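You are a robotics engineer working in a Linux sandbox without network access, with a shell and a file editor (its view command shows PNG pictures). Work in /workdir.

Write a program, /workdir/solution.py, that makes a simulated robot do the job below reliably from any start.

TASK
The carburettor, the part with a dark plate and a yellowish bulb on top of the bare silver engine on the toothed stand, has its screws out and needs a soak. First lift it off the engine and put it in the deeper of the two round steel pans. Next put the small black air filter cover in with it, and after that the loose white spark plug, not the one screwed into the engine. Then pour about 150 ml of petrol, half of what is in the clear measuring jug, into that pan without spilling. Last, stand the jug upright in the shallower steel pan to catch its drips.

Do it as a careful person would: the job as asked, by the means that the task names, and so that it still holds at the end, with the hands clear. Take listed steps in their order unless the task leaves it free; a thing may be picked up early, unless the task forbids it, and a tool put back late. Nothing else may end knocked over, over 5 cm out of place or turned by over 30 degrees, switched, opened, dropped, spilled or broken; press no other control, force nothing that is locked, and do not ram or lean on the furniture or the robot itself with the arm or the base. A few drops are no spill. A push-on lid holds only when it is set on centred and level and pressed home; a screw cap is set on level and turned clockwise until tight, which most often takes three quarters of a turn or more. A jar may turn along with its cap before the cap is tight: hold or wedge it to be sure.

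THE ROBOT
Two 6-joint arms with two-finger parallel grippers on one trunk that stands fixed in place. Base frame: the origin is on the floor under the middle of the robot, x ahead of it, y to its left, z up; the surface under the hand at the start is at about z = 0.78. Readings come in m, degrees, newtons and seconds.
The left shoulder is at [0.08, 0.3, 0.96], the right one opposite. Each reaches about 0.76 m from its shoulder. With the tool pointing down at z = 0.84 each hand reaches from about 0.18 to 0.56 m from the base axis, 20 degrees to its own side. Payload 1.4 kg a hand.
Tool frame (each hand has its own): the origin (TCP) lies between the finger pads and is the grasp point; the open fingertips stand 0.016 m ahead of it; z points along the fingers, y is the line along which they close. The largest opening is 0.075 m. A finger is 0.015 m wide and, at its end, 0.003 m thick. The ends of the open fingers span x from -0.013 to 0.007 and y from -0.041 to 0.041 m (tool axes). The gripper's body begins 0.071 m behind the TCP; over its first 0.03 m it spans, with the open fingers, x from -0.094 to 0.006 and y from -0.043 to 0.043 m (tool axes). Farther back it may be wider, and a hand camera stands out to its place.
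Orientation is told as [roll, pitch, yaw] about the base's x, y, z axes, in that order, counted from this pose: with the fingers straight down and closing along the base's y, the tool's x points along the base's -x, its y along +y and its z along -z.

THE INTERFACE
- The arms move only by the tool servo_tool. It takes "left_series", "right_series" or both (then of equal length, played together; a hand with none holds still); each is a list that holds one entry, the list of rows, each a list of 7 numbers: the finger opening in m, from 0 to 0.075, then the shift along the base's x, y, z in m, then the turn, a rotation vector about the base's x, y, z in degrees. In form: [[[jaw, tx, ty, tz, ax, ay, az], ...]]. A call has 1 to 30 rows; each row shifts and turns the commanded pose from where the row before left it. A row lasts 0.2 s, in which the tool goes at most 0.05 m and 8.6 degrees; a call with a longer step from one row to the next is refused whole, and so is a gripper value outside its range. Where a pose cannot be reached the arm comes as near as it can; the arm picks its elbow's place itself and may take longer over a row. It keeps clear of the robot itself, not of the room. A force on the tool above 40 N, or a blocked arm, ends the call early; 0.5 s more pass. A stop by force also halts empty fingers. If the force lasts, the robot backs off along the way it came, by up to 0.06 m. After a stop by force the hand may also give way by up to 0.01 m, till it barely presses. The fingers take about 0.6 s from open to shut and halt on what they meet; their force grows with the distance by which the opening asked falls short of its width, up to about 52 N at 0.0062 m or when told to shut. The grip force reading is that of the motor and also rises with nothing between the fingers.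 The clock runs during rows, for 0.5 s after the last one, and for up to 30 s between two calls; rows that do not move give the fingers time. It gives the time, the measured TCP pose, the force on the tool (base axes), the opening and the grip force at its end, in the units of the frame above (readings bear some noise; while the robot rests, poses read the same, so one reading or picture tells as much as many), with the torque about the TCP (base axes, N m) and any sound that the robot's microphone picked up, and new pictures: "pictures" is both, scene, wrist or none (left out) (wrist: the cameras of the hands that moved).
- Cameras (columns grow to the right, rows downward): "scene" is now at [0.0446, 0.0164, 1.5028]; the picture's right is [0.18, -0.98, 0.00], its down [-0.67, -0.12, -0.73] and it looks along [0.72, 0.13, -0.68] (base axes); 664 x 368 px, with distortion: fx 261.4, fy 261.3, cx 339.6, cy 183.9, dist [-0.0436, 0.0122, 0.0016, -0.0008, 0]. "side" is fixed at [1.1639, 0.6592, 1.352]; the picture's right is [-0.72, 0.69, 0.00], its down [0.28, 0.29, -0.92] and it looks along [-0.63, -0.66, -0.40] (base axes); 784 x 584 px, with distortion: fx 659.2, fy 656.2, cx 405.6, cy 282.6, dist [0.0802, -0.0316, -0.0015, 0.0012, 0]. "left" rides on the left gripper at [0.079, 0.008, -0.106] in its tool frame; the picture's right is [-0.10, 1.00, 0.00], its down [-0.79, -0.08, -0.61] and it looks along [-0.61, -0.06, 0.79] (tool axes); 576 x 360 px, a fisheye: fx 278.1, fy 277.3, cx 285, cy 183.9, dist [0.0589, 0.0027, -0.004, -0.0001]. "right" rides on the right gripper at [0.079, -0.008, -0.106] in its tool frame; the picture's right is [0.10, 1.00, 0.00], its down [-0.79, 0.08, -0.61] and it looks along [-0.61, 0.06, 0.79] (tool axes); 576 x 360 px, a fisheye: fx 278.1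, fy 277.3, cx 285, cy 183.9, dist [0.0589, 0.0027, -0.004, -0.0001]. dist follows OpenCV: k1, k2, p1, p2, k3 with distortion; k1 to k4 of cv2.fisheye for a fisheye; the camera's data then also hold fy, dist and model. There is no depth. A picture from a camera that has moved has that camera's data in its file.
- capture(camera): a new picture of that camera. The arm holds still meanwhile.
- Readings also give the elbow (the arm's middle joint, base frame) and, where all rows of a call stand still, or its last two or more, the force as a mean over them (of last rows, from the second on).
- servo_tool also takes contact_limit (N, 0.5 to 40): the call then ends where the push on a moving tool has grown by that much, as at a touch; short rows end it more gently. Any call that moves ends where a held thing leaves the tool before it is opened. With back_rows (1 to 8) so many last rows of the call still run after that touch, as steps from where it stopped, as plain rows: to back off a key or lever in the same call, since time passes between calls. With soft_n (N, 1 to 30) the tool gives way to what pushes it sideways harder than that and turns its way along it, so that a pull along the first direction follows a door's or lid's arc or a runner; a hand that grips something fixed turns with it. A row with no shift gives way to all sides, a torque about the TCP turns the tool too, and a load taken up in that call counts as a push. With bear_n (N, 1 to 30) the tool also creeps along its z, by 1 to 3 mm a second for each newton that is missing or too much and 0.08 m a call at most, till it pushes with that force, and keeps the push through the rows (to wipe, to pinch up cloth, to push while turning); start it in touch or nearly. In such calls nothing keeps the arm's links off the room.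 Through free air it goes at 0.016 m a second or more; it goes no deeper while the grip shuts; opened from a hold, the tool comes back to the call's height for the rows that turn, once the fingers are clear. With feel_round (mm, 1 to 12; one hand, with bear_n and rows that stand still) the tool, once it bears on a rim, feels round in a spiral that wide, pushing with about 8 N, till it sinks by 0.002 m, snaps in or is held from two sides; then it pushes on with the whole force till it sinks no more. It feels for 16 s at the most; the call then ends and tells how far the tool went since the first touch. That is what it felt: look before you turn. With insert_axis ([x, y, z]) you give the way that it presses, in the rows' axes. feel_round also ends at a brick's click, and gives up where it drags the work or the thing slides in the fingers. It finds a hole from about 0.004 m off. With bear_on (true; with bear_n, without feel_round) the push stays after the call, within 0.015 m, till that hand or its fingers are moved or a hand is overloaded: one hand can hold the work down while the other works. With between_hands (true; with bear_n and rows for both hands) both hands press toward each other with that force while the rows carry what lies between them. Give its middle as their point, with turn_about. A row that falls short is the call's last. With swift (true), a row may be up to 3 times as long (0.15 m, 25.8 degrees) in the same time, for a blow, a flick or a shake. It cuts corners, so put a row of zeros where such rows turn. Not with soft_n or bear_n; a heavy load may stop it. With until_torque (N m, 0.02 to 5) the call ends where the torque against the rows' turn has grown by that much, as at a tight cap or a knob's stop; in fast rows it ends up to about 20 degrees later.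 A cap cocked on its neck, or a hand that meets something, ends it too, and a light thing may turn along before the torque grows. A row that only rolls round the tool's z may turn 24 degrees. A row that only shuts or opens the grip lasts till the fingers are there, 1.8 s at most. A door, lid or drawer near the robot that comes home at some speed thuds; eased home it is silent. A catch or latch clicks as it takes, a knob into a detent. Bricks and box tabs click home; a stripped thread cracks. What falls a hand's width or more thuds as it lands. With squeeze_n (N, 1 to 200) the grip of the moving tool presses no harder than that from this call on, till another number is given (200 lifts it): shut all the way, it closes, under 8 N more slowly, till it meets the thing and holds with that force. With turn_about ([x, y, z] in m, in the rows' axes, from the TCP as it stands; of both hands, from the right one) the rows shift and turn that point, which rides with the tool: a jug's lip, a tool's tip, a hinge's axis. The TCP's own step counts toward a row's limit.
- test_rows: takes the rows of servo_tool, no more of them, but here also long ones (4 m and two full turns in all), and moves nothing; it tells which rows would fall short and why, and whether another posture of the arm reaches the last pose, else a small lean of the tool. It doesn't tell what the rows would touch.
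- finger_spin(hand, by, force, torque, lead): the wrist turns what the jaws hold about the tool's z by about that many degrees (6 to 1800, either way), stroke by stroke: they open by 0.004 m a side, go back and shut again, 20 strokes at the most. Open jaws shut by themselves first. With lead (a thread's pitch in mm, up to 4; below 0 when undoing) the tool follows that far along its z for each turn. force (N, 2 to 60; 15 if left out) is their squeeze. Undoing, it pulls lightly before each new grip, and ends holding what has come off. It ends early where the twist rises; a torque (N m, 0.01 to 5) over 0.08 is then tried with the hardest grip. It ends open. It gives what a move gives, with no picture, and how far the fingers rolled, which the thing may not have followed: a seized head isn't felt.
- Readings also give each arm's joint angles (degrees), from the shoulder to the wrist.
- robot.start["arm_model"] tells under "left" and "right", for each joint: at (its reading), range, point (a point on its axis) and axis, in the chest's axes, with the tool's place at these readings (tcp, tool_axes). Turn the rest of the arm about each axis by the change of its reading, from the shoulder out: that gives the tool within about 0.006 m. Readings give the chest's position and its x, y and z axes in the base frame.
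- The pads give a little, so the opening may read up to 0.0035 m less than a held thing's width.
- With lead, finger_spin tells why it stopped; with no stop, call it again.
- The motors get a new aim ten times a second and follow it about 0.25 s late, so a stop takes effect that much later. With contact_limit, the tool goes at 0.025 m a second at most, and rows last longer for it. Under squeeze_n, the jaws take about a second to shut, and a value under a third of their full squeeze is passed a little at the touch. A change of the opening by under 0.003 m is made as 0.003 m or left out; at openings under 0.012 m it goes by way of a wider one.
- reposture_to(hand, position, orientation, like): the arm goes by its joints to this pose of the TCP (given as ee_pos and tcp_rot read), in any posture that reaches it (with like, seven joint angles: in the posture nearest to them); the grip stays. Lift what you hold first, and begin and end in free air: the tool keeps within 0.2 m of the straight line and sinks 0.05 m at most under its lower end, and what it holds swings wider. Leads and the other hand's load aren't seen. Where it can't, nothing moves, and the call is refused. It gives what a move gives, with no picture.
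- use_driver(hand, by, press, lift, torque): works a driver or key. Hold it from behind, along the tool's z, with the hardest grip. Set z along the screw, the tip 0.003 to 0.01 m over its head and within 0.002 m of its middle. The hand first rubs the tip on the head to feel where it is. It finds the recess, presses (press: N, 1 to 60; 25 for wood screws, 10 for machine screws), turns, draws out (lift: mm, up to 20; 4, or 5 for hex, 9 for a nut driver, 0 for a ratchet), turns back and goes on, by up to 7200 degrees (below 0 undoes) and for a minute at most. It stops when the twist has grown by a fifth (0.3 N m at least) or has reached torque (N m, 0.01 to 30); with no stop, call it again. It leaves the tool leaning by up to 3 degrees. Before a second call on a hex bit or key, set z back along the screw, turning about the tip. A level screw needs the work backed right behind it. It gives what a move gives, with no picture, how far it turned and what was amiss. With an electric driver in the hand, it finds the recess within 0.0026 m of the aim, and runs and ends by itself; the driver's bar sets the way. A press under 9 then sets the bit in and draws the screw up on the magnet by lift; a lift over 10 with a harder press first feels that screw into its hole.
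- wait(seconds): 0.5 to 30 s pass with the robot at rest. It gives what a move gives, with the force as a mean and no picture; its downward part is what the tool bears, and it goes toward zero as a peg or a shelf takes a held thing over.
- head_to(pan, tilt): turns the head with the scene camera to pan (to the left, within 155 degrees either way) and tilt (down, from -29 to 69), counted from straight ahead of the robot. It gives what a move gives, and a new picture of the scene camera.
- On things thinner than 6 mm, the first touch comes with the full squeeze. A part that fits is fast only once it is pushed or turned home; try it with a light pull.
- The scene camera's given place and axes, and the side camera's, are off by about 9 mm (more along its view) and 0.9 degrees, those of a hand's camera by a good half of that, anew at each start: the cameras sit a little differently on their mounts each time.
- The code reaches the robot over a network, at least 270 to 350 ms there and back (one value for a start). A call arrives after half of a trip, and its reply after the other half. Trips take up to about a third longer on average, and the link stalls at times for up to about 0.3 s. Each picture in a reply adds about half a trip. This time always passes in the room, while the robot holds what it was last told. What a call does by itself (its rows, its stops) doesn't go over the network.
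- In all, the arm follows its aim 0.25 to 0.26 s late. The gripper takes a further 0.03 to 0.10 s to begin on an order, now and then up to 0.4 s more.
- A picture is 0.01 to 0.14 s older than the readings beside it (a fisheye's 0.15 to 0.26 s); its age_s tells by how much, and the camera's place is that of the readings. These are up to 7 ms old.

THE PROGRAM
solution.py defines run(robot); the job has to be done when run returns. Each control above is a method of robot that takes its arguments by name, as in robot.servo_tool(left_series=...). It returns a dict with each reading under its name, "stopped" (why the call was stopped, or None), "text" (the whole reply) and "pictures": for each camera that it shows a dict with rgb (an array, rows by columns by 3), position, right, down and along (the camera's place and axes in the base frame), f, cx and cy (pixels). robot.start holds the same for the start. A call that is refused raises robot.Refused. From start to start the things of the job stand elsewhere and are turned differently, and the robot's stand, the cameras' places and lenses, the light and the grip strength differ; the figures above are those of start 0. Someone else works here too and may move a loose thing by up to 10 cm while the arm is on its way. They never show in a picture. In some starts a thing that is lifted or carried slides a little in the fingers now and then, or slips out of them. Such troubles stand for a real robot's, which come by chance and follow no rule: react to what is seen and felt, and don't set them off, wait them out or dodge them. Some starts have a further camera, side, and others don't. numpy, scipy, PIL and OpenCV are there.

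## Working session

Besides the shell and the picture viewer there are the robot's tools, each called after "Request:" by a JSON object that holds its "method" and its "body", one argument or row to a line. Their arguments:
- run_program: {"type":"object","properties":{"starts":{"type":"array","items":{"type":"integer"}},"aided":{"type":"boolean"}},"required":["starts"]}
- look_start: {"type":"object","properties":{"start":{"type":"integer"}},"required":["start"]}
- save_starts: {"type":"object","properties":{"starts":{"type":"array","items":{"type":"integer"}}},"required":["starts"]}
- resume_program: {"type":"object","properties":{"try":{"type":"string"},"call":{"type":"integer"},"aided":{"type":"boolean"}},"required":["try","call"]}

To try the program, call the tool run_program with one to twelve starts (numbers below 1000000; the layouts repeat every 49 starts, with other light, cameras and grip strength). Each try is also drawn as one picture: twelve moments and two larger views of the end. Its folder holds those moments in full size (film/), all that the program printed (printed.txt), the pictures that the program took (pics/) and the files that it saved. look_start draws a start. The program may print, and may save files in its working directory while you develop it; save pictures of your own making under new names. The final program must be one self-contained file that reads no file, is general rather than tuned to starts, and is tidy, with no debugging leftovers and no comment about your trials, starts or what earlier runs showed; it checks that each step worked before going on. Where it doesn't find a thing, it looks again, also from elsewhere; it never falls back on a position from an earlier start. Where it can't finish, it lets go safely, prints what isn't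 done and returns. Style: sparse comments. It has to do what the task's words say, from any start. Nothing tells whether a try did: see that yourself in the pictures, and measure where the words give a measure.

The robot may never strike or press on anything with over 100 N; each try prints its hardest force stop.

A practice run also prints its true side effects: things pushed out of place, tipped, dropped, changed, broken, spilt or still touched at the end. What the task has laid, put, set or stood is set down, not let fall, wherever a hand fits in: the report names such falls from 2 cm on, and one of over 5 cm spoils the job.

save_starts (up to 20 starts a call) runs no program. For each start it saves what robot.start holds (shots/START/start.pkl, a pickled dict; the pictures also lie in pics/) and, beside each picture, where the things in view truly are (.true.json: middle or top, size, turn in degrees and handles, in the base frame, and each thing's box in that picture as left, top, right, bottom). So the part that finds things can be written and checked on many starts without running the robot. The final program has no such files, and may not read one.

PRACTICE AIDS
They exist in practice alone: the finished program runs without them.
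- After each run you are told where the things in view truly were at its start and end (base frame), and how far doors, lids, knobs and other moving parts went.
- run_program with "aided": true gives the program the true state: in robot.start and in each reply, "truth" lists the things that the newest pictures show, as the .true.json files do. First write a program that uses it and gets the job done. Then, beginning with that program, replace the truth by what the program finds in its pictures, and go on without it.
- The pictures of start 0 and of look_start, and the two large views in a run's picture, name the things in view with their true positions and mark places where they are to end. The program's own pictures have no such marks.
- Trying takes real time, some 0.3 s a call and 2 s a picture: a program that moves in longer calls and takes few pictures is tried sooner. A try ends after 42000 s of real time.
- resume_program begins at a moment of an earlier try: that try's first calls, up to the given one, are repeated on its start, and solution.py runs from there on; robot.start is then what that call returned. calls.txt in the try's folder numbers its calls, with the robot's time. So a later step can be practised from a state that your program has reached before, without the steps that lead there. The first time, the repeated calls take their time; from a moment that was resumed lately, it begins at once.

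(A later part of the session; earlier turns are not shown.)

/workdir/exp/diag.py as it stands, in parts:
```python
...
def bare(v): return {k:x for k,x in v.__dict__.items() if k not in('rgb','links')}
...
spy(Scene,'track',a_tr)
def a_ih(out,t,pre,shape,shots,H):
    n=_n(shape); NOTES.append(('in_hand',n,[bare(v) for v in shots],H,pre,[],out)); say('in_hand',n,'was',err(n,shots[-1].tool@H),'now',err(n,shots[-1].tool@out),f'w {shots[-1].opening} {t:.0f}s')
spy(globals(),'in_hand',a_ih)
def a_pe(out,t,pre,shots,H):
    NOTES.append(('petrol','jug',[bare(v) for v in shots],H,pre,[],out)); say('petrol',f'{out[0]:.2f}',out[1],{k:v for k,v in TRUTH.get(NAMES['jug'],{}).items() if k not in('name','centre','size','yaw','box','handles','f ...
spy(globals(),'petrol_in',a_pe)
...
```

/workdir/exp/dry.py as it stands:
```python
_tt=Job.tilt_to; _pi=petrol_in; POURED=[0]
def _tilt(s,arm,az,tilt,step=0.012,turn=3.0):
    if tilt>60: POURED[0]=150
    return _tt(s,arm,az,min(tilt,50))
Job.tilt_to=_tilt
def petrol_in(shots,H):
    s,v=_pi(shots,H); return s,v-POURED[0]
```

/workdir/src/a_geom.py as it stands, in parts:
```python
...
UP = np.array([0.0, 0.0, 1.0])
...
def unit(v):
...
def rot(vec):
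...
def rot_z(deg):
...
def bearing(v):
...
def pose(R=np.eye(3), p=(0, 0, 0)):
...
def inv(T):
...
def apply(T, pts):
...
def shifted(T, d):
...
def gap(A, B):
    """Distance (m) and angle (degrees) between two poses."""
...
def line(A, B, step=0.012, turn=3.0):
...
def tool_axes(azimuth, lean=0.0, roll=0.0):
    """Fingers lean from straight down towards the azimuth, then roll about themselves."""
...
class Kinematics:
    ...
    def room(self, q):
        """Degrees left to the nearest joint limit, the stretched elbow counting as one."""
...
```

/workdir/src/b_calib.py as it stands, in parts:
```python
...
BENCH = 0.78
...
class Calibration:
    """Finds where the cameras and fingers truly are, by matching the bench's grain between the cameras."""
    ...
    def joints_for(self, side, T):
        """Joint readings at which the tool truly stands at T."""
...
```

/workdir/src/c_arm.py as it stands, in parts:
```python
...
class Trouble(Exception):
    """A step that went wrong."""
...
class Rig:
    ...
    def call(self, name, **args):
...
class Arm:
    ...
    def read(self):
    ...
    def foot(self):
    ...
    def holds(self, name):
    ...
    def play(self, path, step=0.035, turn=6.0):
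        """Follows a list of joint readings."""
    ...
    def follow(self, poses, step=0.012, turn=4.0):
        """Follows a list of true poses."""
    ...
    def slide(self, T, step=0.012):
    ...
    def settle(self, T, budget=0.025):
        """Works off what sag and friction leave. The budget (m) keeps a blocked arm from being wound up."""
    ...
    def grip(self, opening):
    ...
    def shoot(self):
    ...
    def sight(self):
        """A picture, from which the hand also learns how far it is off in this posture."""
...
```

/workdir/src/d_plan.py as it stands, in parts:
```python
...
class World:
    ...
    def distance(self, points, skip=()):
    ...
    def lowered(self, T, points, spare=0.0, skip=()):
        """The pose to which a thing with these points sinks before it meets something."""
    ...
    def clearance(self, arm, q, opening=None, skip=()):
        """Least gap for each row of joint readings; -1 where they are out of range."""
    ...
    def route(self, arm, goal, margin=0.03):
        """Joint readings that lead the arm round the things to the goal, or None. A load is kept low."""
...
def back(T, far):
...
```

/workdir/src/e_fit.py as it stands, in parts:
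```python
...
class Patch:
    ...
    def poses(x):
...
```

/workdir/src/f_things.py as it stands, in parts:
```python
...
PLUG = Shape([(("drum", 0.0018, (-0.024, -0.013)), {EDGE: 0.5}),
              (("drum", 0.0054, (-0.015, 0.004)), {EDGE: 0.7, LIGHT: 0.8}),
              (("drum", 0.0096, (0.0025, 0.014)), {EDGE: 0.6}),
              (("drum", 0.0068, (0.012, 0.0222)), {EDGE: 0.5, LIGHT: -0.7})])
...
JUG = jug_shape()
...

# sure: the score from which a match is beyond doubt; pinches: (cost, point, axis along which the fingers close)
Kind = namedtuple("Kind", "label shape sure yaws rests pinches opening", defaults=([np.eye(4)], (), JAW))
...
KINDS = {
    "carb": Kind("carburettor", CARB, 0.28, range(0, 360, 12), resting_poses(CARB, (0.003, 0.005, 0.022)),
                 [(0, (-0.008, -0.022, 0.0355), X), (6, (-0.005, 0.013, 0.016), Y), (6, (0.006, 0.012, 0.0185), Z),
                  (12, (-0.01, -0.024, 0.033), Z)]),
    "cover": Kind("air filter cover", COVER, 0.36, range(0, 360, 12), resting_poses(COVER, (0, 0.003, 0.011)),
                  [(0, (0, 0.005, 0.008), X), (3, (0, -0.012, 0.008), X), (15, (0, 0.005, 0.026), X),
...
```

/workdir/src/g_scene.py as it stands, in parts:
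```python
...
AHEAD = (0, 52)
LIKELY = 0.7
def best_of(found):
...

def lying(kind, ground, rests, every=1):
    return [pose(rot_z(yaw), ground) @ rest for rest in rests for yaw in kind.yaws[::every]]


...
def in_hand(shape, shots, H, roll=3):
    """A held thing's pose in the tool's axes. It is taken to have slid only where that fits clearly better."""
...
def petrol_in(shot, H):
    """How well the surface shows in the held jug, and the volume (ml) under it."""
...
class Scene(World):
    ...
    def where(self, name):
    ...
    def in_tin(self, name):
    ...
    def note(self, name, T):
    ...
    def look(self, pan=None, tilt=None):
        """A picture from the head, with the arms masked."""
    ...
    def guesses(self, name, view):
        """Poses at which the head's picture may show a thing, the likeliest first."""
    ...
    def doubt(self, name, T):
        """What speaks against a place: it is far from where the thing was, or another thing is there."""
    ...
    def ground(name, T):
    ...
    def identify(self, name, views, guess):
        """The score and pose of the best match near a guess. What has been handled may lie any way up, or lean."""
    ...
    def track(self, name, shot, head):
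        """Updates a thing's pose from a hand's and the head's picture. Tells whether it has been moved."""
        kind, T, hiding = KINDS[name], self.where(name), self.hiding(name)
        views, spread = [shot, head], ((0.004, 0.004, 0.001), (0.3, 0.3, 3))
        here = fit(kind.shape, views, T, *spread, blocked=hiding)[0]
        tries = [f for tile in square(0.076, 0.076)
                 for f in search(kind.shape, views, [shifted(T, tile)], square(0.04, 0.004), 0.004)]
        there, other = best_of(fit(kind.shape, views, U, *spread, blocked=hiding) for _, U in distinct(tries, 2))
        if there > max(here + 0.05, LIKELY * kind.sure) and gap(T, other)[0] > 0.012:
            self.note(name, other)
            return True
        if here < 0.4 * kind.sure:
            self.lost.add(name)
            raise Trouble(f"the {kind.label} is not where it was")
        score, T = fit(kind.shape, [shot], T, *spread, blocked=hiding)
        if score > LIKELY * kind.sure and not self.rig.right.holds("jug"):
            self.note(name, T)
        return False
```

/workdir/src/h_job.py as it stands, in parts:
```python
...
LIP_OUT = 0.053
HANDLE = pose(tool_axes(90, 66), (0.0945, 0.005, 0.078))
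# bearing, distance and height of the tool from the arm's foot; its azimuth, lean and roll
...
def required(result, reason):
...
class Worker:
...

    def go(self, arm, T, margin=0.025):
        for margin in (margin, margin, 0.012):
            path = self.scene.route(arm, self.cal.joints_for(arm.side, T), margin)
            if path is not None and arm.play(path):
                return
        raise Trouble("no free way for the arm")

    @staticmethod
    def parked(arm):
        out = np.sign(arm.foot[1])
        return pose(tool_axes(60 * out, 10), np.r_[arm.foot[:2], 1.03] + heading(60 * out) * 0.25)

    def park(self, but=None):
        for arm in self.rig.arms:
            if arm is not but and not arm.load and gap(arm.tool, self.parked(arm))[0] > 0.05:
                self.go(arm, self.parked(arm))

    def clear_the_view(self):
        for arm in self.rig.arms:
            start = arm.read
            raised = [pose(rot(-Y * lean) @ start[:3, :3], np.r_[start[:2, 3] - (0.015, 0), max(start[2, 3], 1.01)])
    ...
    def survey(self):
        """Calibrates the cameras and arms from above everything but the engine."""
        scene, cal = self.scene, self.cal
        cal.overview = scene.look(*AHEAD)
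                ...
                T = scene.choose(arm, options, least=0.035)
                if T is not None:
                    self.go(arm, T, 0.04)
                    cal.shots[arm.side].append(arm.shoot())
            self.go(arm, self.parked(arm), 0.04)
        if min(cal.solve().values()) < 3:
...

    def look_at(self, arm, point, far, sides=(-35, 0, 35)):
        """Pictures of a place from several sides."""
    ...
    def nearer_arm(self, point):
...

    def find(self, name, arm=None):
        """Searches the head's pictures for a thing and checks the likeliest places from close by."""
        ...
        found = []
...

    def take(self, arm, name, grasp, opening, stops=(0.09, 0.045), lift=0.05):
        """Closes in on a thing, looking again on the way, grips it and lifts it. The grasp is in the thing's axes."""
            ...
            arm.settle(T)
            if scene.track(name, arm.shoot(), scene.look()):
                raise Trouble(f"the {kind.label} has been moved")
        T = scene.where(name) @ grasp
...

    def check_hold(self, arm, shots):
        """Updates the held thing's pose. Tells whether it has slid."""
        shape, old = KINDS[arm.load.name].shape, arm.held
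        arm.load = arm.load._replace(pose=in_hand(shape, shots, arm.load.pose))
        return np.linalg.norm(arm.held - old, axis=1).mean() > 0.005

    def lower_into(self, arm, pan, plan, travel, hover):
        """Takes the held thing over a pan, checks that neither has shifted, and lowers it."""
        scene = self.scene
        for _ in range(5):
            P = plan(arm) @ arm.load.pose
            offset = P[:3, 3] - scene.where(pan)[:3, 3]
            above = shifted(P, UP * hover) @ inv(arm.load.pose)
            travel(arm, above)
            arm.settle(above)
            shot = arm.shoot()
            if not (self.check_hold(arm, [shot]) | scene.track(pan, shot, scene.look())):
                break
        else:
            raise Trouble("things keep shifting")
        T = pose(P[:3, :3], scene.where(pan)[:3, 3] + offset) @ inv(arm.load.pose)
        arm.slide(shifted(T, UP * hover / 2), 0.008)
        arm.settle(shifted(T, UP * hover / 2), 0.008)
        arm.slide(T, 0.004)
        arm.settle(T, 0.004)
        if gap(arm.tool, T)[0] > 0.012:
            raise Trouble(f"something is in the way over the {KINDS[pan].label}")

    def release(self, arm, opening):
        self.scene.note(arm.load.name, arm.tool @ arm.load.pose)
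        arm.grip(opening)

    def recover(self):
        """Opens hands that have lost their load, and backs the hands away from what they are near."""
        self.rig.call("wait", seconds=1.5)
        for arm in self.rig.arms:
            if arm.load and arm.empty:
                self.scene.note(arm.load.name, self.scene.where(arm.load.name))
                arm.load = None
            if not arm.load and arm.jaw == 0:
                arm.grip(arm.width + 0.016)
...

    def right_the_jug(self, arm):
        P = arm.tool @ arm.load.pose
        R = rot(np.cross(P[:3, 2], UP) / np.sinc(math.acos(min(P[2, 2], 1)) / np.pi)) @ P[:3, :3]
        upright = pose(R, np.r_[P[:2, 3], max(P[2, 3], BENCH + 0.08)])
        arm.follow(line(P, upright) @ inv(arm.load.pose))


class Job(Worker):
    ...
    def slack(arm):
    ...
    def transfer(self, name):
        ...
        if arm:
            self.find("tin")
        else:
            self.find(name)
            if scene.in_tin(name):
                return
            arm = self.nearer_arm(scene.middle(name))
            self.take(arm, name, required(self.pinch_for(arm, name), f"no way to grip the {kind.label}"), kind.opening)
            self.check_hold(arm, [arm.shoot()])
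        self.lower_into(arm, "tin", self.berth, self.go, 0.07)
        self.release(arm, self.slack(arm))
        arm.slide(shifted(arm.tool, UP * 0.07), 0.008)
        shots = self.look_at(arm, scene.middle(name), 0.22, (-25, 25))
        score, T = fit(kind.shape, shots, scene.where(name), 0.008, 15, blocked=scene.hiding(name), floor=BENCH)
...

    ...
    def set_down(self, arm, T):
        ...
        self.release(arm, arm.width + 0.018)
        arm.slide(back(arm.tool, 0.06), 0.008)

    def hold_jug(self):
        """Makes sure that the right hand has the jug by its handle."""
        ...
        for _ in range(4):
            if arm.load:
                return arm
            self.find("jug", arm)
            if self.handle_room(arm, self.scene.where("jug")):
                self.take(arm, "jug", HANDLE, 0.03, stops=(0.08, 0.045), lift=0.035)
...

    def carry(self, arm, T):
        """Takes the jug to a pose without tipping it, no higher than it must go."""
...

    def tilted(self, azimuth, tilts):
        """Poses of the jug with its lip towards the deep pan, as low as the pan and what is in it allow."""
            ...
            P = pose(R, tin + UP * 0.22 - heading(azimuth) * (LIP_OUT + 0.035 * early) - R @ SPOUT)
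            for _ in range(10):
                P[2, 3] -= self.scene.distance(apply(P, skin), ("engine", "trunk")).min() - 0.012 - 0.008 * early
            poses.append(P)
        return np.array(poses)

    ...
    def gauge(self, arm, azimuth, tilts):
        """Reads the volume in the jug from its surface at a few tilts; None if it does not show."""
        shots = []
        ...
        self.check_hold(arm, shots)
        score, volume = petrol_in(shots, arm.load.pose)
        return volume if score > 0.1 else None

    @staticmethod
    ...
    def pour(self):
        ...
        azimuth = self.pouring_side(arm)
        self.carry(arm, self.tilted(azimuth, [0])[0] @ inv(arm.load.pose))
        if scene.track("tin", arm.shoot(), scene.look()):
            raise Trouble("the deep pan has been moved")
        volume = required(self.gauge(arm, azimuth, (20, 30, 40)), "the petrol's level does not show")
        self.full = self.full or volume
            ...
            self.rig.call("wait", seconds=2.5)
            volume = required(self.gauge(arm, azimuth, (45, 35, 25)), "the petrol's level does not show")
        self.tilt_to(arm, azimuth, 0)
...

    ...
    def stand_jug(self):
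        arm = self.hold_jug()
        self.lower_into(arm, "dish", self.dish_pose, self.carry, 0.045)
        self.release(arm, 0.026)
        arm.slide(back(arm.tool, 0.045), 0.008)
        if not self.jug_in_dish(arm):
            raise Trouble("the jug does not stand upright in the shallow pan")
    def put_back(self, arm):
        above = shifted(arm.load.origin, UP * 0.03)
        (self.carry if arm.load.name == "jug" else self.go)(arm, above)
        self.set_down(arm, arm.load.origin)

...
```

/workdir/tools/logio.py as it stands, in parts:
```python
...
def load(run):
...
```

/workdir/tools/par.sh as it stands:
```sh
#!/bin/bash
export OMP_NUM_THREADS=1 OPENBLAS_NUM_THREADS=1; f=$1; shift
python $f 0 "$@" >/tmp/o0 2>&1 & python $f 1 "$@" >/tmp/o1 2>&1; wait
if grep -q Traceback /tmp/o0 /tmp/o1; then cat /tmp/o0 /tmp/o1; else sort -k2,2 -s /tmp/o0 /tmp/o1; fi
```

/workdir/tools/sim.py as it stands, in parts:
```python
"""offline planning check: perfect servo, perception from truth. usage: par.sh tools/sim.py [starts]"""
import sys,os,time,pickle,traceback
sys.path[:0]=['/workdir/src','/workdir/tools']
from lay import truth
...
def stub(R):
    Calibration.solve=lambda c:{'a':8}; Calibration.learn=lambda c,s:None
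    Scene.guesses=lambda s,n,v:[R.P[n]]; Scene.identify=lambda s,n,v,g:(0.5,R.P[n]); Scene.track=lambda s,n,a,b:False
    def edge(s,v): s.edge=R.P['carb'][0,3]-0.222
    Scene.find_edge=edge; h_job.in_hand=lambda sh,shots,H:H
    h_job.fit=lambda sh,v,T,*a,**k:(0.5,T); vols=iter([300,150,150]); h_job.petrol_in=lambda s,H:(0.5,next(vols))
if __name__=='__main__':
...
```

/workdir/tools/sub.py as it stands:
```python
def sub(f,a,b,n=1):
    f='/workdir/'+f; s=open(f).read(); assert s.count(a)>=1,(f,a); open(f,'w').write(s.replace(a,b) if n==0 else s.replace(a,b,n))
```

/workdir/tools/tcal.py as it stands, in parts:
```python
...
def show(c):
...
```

```bash
cd /workdir && cat > /tmp/ed2.py <<'EOF'
import sys; sys.path.insert(0,'/workdir/tools')
from sub import sub
G='src/g_scene.py'; J='src/h_job.py'
sub(G,'''def lying(kind''','''def sure(name, T):
    """The score from which a match is beyond doubt. Outlines show less well against the engine."""
    return KINDS[name].sure * (0.65 if T[2, 3] > BENCH + 0.12 else 1)


def lying(kind''')
sub(G,'if here < 0.4 * kind.sure:','if here < 0.4 * sure(name, T):')
sub(G,'if score > LIKELY * kind.sure and not','if score > LIKELY * sure(name, T) and not')
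sub('src/f_things.py','# sure: the score from which a match is beyond doubt; pinches:','# pinches:')
sub(J,'''HANDLE = pose(tool_axes(90, 66), (0.0945, 0.005, 0.078))''','''# The pads lie along the handle's bar, which slopes outwards a little.
HANDLE = pose(rot(Y * math.radians(2.6)) @ tool_axes(90, 66), (0.0945, 0.005, 0.078))''')
sub(J,'''    def go(self, arm, T, margin=0.025):
        for margin in (margin, margin, 0.012):
            path = self.scene.route(arm, self.cal.joints_for(arm.side, T), margin)
            if path is not None and arm.play(path):
                return
        raise Trouble("no free way for the arm")
''','''    def go(self, arm, T, margin=0.025):
        arm.own = np.zeros(6)
        if arm.holds("jug"):
            return self.carry(arm, T)
        for margin in (margin, margin, 0.012, 0.004):
            path = self.scene.route(arm, self.cal.joints_for(arm.side, T), margin)
            if path is not None and arm.play(path):
                return None
        raise Trouble("no free way for the arm")

@@CARRY@@
    def withdraw(self, arm, far=0.06, rises=(0, 0.25, 0.5, 0.75, 1)):
        """Draws the hand back, or up, by the way that leaves it most room."""
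        here = arm.tool
        paths = [line(here, shifted(here, far * unit(rise * UP - (1 - rise) * here[:3, 2]))) for rise in rises]
        gaps = [self.scene.clearance(arm, self.cal.joints_for(arm.side, path)) for path in paths]
        k = np.argmax([np.minimum(g, 0.004).sum() for g in gaps])
        if gaps[k][0] > -1:
            arm.follow(paths[k][gaps[k] > -1], 0.008)
''')
s=open('/workdir/'+J).read()
a=s.index('    def carry(self'); b=s.index('    def tilted(self')
carry=s[a:b]; s=s[:a]+s[b:]; s=s.replace('@@CARRY@@\n',carry)
open('/workdir/'+J,'w').write(s)
sub(J,'''        out = np.sign(arm.foot[1])
        return pose(tool_axes(60 * out''','''        if arm.load:
            return shifted(arm.load.origin, UP * 0.035)
        out = np.sign(arm.foot[1])
        return pose(tool_axes(60 * out''')
sub(J,'if arm is not but and not arm.load and gap','if arm is not but and gap')
sub(J,'''            if T is not None:
                self.go(arm, T)
                shots.append(arm.shoot())
''','''            if T is not None and self.scene.route(arm, self.cal.joints_for(arm.side, T), 0.012) is not None:
                self.go(arm, T)
                shots.append(arm.shoot())
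''')
s=open('/workdir/'+J).read()
a=s.index('    def find(self'); b=s.index('    def take(self')
s=s[:a]+'''    def seek(self, name, arm=None):
        """Searches the head's pictures for a thing and checks the likeliest places from close by."""
        scene, kind = self.scene, KINDS[name]
        found = []
        for head, count, enough in ((AHEAD, 1, 1), (AHEAD, 3, LIKELY), ((20, 48), 3, LIKELY), ((-20, 48), 3, LIKELY)):
            self.park()
            self.overview = view = scene.look(*head)
            for guess in scene.guesses(name, view)[:count]:
                point, shots = apply(guess, kind.shape.middle), []
                if not any(other.load for other in self.rig.arms):
                    looker = arm or self.nearer_arm(point)
                    self.park(but=looker)
                    shots = self.look_at(looker, point, 0.21 + 0.8 * kind.shape.radius)
                score, T = scene.identify(name, shots if len(shots) > 1 else shots + [view], guess)
                if T is not None:
                    found.append((score / sure(name, T), T))
                if best_of(found)[0] > 1:
                    break
            if best_of(found)[0] > enough:
                scene.note(name, best_of(found)[1])
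                return True
        return False

    def find(self, name, arm=None):
        if not self.seek(name, arm):
            raise Trouble(f"the {KINDS[name].label} is nowhere to be seen")

'''+s[b:]
a=s.index('    def check_hold(self'); b=s.index('    def right_the_jug(self')
s=s[:a]+'''    def check_hold(self, arm, shots):
        """Updates the held thing's pose. Tells whether it has slid. The fingers hide too much of the plug."""
        shape, old, H = KINDS[arm.load.name].shape, arm.held, arm.load.pose
        if shape is JUG:
            H = in_hand(shape, shots, H, roll=0)
            H = pose(rot(Z * (HANDLE[2, 1] - H[1, 2]) / H[0, 2])) @ H
        elif shape is not PLUG:
            H = in_hand(shape, shots, H)
        arm.load = arm.load._replace(pose=H)
        return np.linalg.norm(arm.held - old, axis=1).mean() > 0.005

    def lower_into(self, arm, pan, plan, hover, short=0.012):
        """Takes the held thing over a pan, checks that neither has shifted, and lowers it. Tells whether it is down."""
        scene = self.scene
        if pan in scene.lost:
            self.find(pan)
        for _ in range(5):
            P = plan(arm) @ arm.load.pose
            offset = P[:3, 3] - scene.where(pan)[:3, 3]
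            above = shifted(P, UP * hover) @ inv(arm.load.pose)
            self.go(arm, above)
            arm.settle(above)
            shot = arm.sight()
            if not (self.check_hold(arm, [shot]) | scene.track(pan, shot, scene.look())):
                break
        else:
            raise Trouble("things keep shifting")
        T = pose(P[:3, :3], scene.where(pan)[:3, 3] + offset) @ inv(arm.load.pose)
        arm.slide(shifted(T, UP * hover), 0.008)
        arm.slide(shifted(T, UP * hover / 2), 0.008)
        arm.settle(shifted(T, UP * hover / 2), 0.008)
        arm.slide(T, 0.004)
        arm.settle(T, 0.004)
        if gap(arm.tool, T)[0] > short:
            arm.slide(shifted(arm.tool, UP * hover), 0.008)
            return False
        return True

    def release(self, arm, opening):
        self.scene.note(arm.load.name, arm.tool @ arm.load.pose)
        arm.grip(opening)

    def recover(self):
        """Opens hands that have lost their load, and backs the hands away from what they are near."""
        scene = self.scene
        self.rig.call("wait", seconds=1.5)
        for arm in self.rig.arms:
            if arm.load and arm.empty:
                scene.note(arm.load.name, scene.lowered(arm.tool @ arm.load.pose, arm.load.points))
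                arm.load = None
            if not arm.load and arm.jaw == 0:
                arm.grip(arm.width + 0.016)
            if arm.holds("jug"):
                self.right_the_jug(arm)
            elif gap(arm.tool, self.parked(arm))[0] > 0.05:
                self.withdraw(arm)

'''+s[b:]
open('/workdir/'+J,'w').write(s)
sub(J,'if scene.track(name, arm.shoot(), scene.look()):\n                raise Trouble(f"the {kind.label} has been moved")','if scene.track(name, arm.sight(), scene.look()):\n                raise Trouble(f"the {kind.label} has been moved")')
sub(J,'''        upright = pose(R, np.r_[P[:2, 3], max(P[2, 3], BENCH + 0.08)])
''','''        upright = pose(R, np.r_[P[:2, 3], max(P[2, 3], BENCH + (0.08 if P[2, 2] < 0.99 else 0.03))])
''')
sub(J,'''        if arm:
            self.find("tin")
        else:
            self.find(name)
            if scene.in_tin(name):
                return
            arm = self''','''        if arm is None:
            seen = self.seek(name)
            if scene.in_tin(name) and name in scene.before:
                return
            if not seen:
                raise Trouble(f"the {kind.label} is nowhere to be seen")
            arm = self''')
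sub(J,'''        self.lower_into(arm, "tin", self.berth, self.go, 0.07)
        self.release(arm, self.slack(arm))
        arm.slide(shifted(arm.tool, UP * 0.07), 0.008)
''','''        if not any(self.lower_into(arm, "tin", self.berth, 0.07, short) for short in (0.012, 0.03)):
            raise Trouble("something is in the way over the deep pan")
        self.release(arm, self.slack(arm))
        self.withdraw(arm, 0.07, rises=[1])
''')
sub(J,'''        else:
            self.find(name)
        if not scene.in_tin(name):''','''        else:
            self.seek(name)
        if not scene.in_tin(name):''')
sub(J,'''        arm.slide(back(arm.tool, 0.06), 0.008)

    def hold_jug''','''        self.withdraw(arm)

    def hold_jug''')
sub(J,'''            for _ in range(10):
                P[2, 3] -= self.scene.distance(apply(P, skin), ("engine", "trunk")).min() - 0.012 - 0.008 * early
            poses.append(P)
''','''            poses.append(self.scene.lowered(P, skin, 0.012 + 0.008 * early, ("engine", "trunk")))
''')
sub(J,'''        score, volume = petrol_in(shots, arm.load.pose)
        return volume if score > 0.1 else None
''','''        volumes = [volume for score, volume in (petrol_in(shot, arm.load.pose) for shot in shots) if score > 0.2]
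        volumes = [volume for volume in volumes if abs(volume - np.median(volumes)) < 14]
        return required(np.mean(volumes) if len(volumes) > 1 else None, "the petrol's level does not show")
''')
sub(J,'"""Reads the volume in the jug from its surface at a few tilts; None if it does not show."""','"""Reads the volume in the jug from its surface at a few tilts."""')
sub(J,'''required(self.gauge(arm, azimuth, (20, 30, 40)), "the petrol's level does not show")''','self.gauge(arm, azimuth, (20, 30, 40))')
sub(J,'''required(self.gauge(arm, azimuth, (45, 35, 25)), "the petrol's level does not show")''','self.gauge(arm, azimuth, (45, 35, 25))')
sub(J,'''        else:
            self.find("tin")
        arm = self.hold_jug()''','''        elif "tin" in scene.lost:
            self.find("tin")
        arm = self.hold_jug()''')
sub(J,'self.carry(arm, self.tilted(azimuth, [0])[0]','self.go(arm, self.tilted(azimuth, [0])[0]')
sub(J,'''        self.lower_into(arm, "dish", self.dish_pose, self.carry, 0.045)
        self.release(arm, 0.026)
        arm.slide(back(arm.tool, 0.045), 0.008)
''','''        if not self.lower_into(arm, "dish", self.dish_pose, 0.045):
            raise Trouble("something is in the way over the shallow pan")
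        self.release(arm, 0.026)
        P = self.scene.where("jug")
        self.scene.note("jug", pose(rot_z(bearing(P[:3, 0])), self.scene.ground("jug", P)))
        self.withdraw(arm, 0.045)
''')
sub(J,'''        above = shifted(arm.load.origin, UP * 0.03)
        (self.carry if arm.load.name == "jug" else self.go)(arm, above)
''','''        self.go(arm, self.parked(arm))
''')
# dev stubs
sub('exp/diag.py','def a_ih(out,t,pre,shape,shots,H):','def a_ih(out,t,pre,shape,shots,H,roll=3):')
sub('exp/diag.py','''def a_pe(out,t,pre,shots,H):
    NOTES.append(('petrol','jug',[bare(v) for v in shots]''','''def a_pe(out,t,pre,shot,H):
    NOTES.append(('petrol','jug',[bare(shot)]''')
sub('exp/diag.py',"f'{out[0]:.2f}',out[1],","f'{out[0]:.2f} {out[1]:.0f}',")
sub('tools/sim.py','vols=iter([300,150,150])','vols=iter([300]*3+[150]*9)')
sub('tools/sim.py','Calibration.learn=lambda c,s:None','Calibration.learn=lambda c,s:None; Calibration.link=lambda *a:None')
EOF
python /tmp/ed2.py && time tools/par.sh tools/sim.py 28 18 2 5
```

```text
Traceback (most recent call last):
  File "/workdir/tools/sim.py", line 49, in <module>
    try: run(R)
         ~~~^^^
  File "/workdir/src/h_job.py", line 551, in run
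    reason = job.attempt(step, tries)
  File "/workdir/src/h_job.py", line 527, in attempt
    step()
    ~~~~^^
  File "/workdir/src/h_job.py", line 454, in pour
    arm = self.hold_jug()
  File "/workdir/src/h_job.py", line 398, in hold_jug
    self.check_hold(arm, [arm.shoot()])
    ~~~~~~~~~~~~~~~^^^^^^^^^^^^^^^^^^^^
  File "/workdir/src/h_job.py", line 185, in check_hold
    H = in_hand(shape, shots, H, roll=0)
TypeError: stub.<locals>.<lambda>() got an unexpected keyword argument 'roll'

s 28 cpu 24 calls 128 rows 1816 pics 77 carb@-12,1,25 y-160 t0 r35 ; cover@-15,-0,58 y-140 t0 r29 ; plug@39,33,40 y-40 t78 r32
Traceback (most recent call last):
  File "/workdir/tools/sim.py", line 49, in <module>
    try: run(R)
         ~~~^^^
  File "/workdir/src/h_job.py", line 551, in run
    reason = job.attempt(step, tries)
  File "/workdir/src/h_job.py", line 527, in attempt
    step()
    ~~~~^^
  File "/workdir/src/h_job.py", line 454, in pour
    arm = self.hold_jug()
  File "/workdir/src/h_job.py", line 398, in hold_jug
    self.check_hold(arm, [arm.shoot()])
    ~~~~~~~~~~~~~~~^^^^^^^^^^^^^^^^^^^^
  File "/workdir/src/h_job.py", line 185, in check_hold
    H = in_hand(shape, shots, H, roll=0)
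TypeError: stub.<locals>.<lambda>() got an unexpected keyword argument 'roll'

s  2 cpu 30 calls 125 rows 1717 pics 77 carb@-11,6,25 y-170 t0 r66 ; cover@-12,6,58 y-160 t0 r58 ; plug@51,-0,34 y-80 t78 r48
Traceback (most recent call last):
  File "/workdir/tools/sim.py", line 49, in <module>
    try: run(R)
         ~~~^^^
  File "/workdir/src/h_job.py", line 551, in run
    reason = job.attempt(step, tries)
  File "/workdir/src/h_job.py", line 527, in attempt
    step()
    ~~~~^^
  File "/workdir/src/h_job.py", line 454, in pour
    arm = self.hold_jug()
  File "/workdir/src/h_job.py", line 398, in hold_jug
    self.check_hold(arm, [arm.shoot()])
    ~~~~~~~~~~~~~~~^^^^^^^^^^^^^^^^^^^^
  File "/workdir/src/h_job.py", line 185, in check_hold
    H = in_hand(shape, shots, H, roll=0)
TypeError: stub.<locals>.<lambda>() got an unexpected keyword argument 'roll'

s 18 cpu 30 calls 150 rows 2083 pics 85 carb@-11,6,24 y-170 t0 r62 ; cover@-12,6,64 y120 t12 r18 ; plug@45,-15,32 y-59 t78 r28 ; jug@-234,-123,73 y-66 t0 r40
Traceback (most recent call last):
  File "/workdir/tools/sim.py", line 49, in <module>
    try: run(R)
         ~~~^^^
  File "/workdir/src/h_job.py", line 551, in run
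    reason = job.attempt(step, tries)
  File "/workdir/src/h_job.py", line 527, in attempt
    step()
    ~~~~^^
  File "/workdir/src/h_job.py", line 454, in pour
    arm = self.hold_jug()
  File "/workdir/src/h_job.py", line 398, in hold_jug
    self.check_hold(arm, [arm.shoot()])
    ~~~~~~~~~~~~~~~^^^^^^^^^^^^^^^^^^^^
  File "/workdir/src/h_job.py", line 185, in check_hold
    H = in_hand(shape, shots, H, roll=0)
TypeError: stub.<locals>.<lambda>() got an unexpected keyword argument 'roll'

s  5 cpu 21 calls 145 rows 1919 pics 85 carb@-11,9,26 y-170 t0 r30 ; cover@-15,9,60 y20 t0 r33 ; plug@51,-9,37 y-80 t65 r31 ; jug@-278,-199,73 y-69 t0 r36
real	0m55.072s
user	1m45.854s
sys	0m1.610s
```

```bash
cd /workdir && sed -i 's/h_job.in_hand=lambda sh,shots,H:H/h_job.in_hand=lambda sh,shots,H,roll=0:H/' tools/sim.py && sed -i 's/def petrol_in(shots,H):/def petrol_in(shot,H):/; s/_pi(shots,H)/_pi(shot,H)/' exp/dry.py && time tools/par.sh tools/sim.py 28 18 2 5
```

```text
s  2 cpu 32 calls 149 rows 1987 pics 92 carb@-11,6,25 y-170 t0 r66 ; cover@-12,6,58 y-160 t0 r58 ; plug@51,-0,34 y-80 t78 r48 ; jug@-1,-21,88 y-75 t0 r28 ; |Done; poured about 150 of 300 ml.|
s  5 cpu 29 calls 169 rows 2175 pics 100 carb@-11,9,26 y-170 t0 r30 ; cover@-15,9,60 y20 t0 r33 ; plug@51,-9,37 y-80 t65 r31 ; jug@-278,-199,73 y-69 t0 r36 ; jug@1,-20,88 y-70 t0 r50 ; |Done; poured about 150 of 300 ml.|
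s 18 cpu 39 calls 174 rows 2326 pics 100 carb@-11,6,24 y-170 t0 r62 ; cover@-12,6,64 y120 t12 r18 ; plug@45,-15,32 y-59 t78 r28 ; jug@-234,-123,73 y-66 t0 r40 ; jug@4,-18,88 y-60 t0 r47 ; |Done; poured about 150 of 300 ml.|
s 28 cpu 34 calls 150 rows 2067 pics 91 carb@-12,1,25 y-160 t0 r35 ; cover@-15,-0,58 y-140 t0 r29 ; plug@39,33,40 y-40 t78 r32 ; jug@-14,-26,97 y-80 t15 r13 ; |Done; poured about 150 of 300 ml.|
real	1m10.515s
user	2m13.358s
sys	0m2.319s
```

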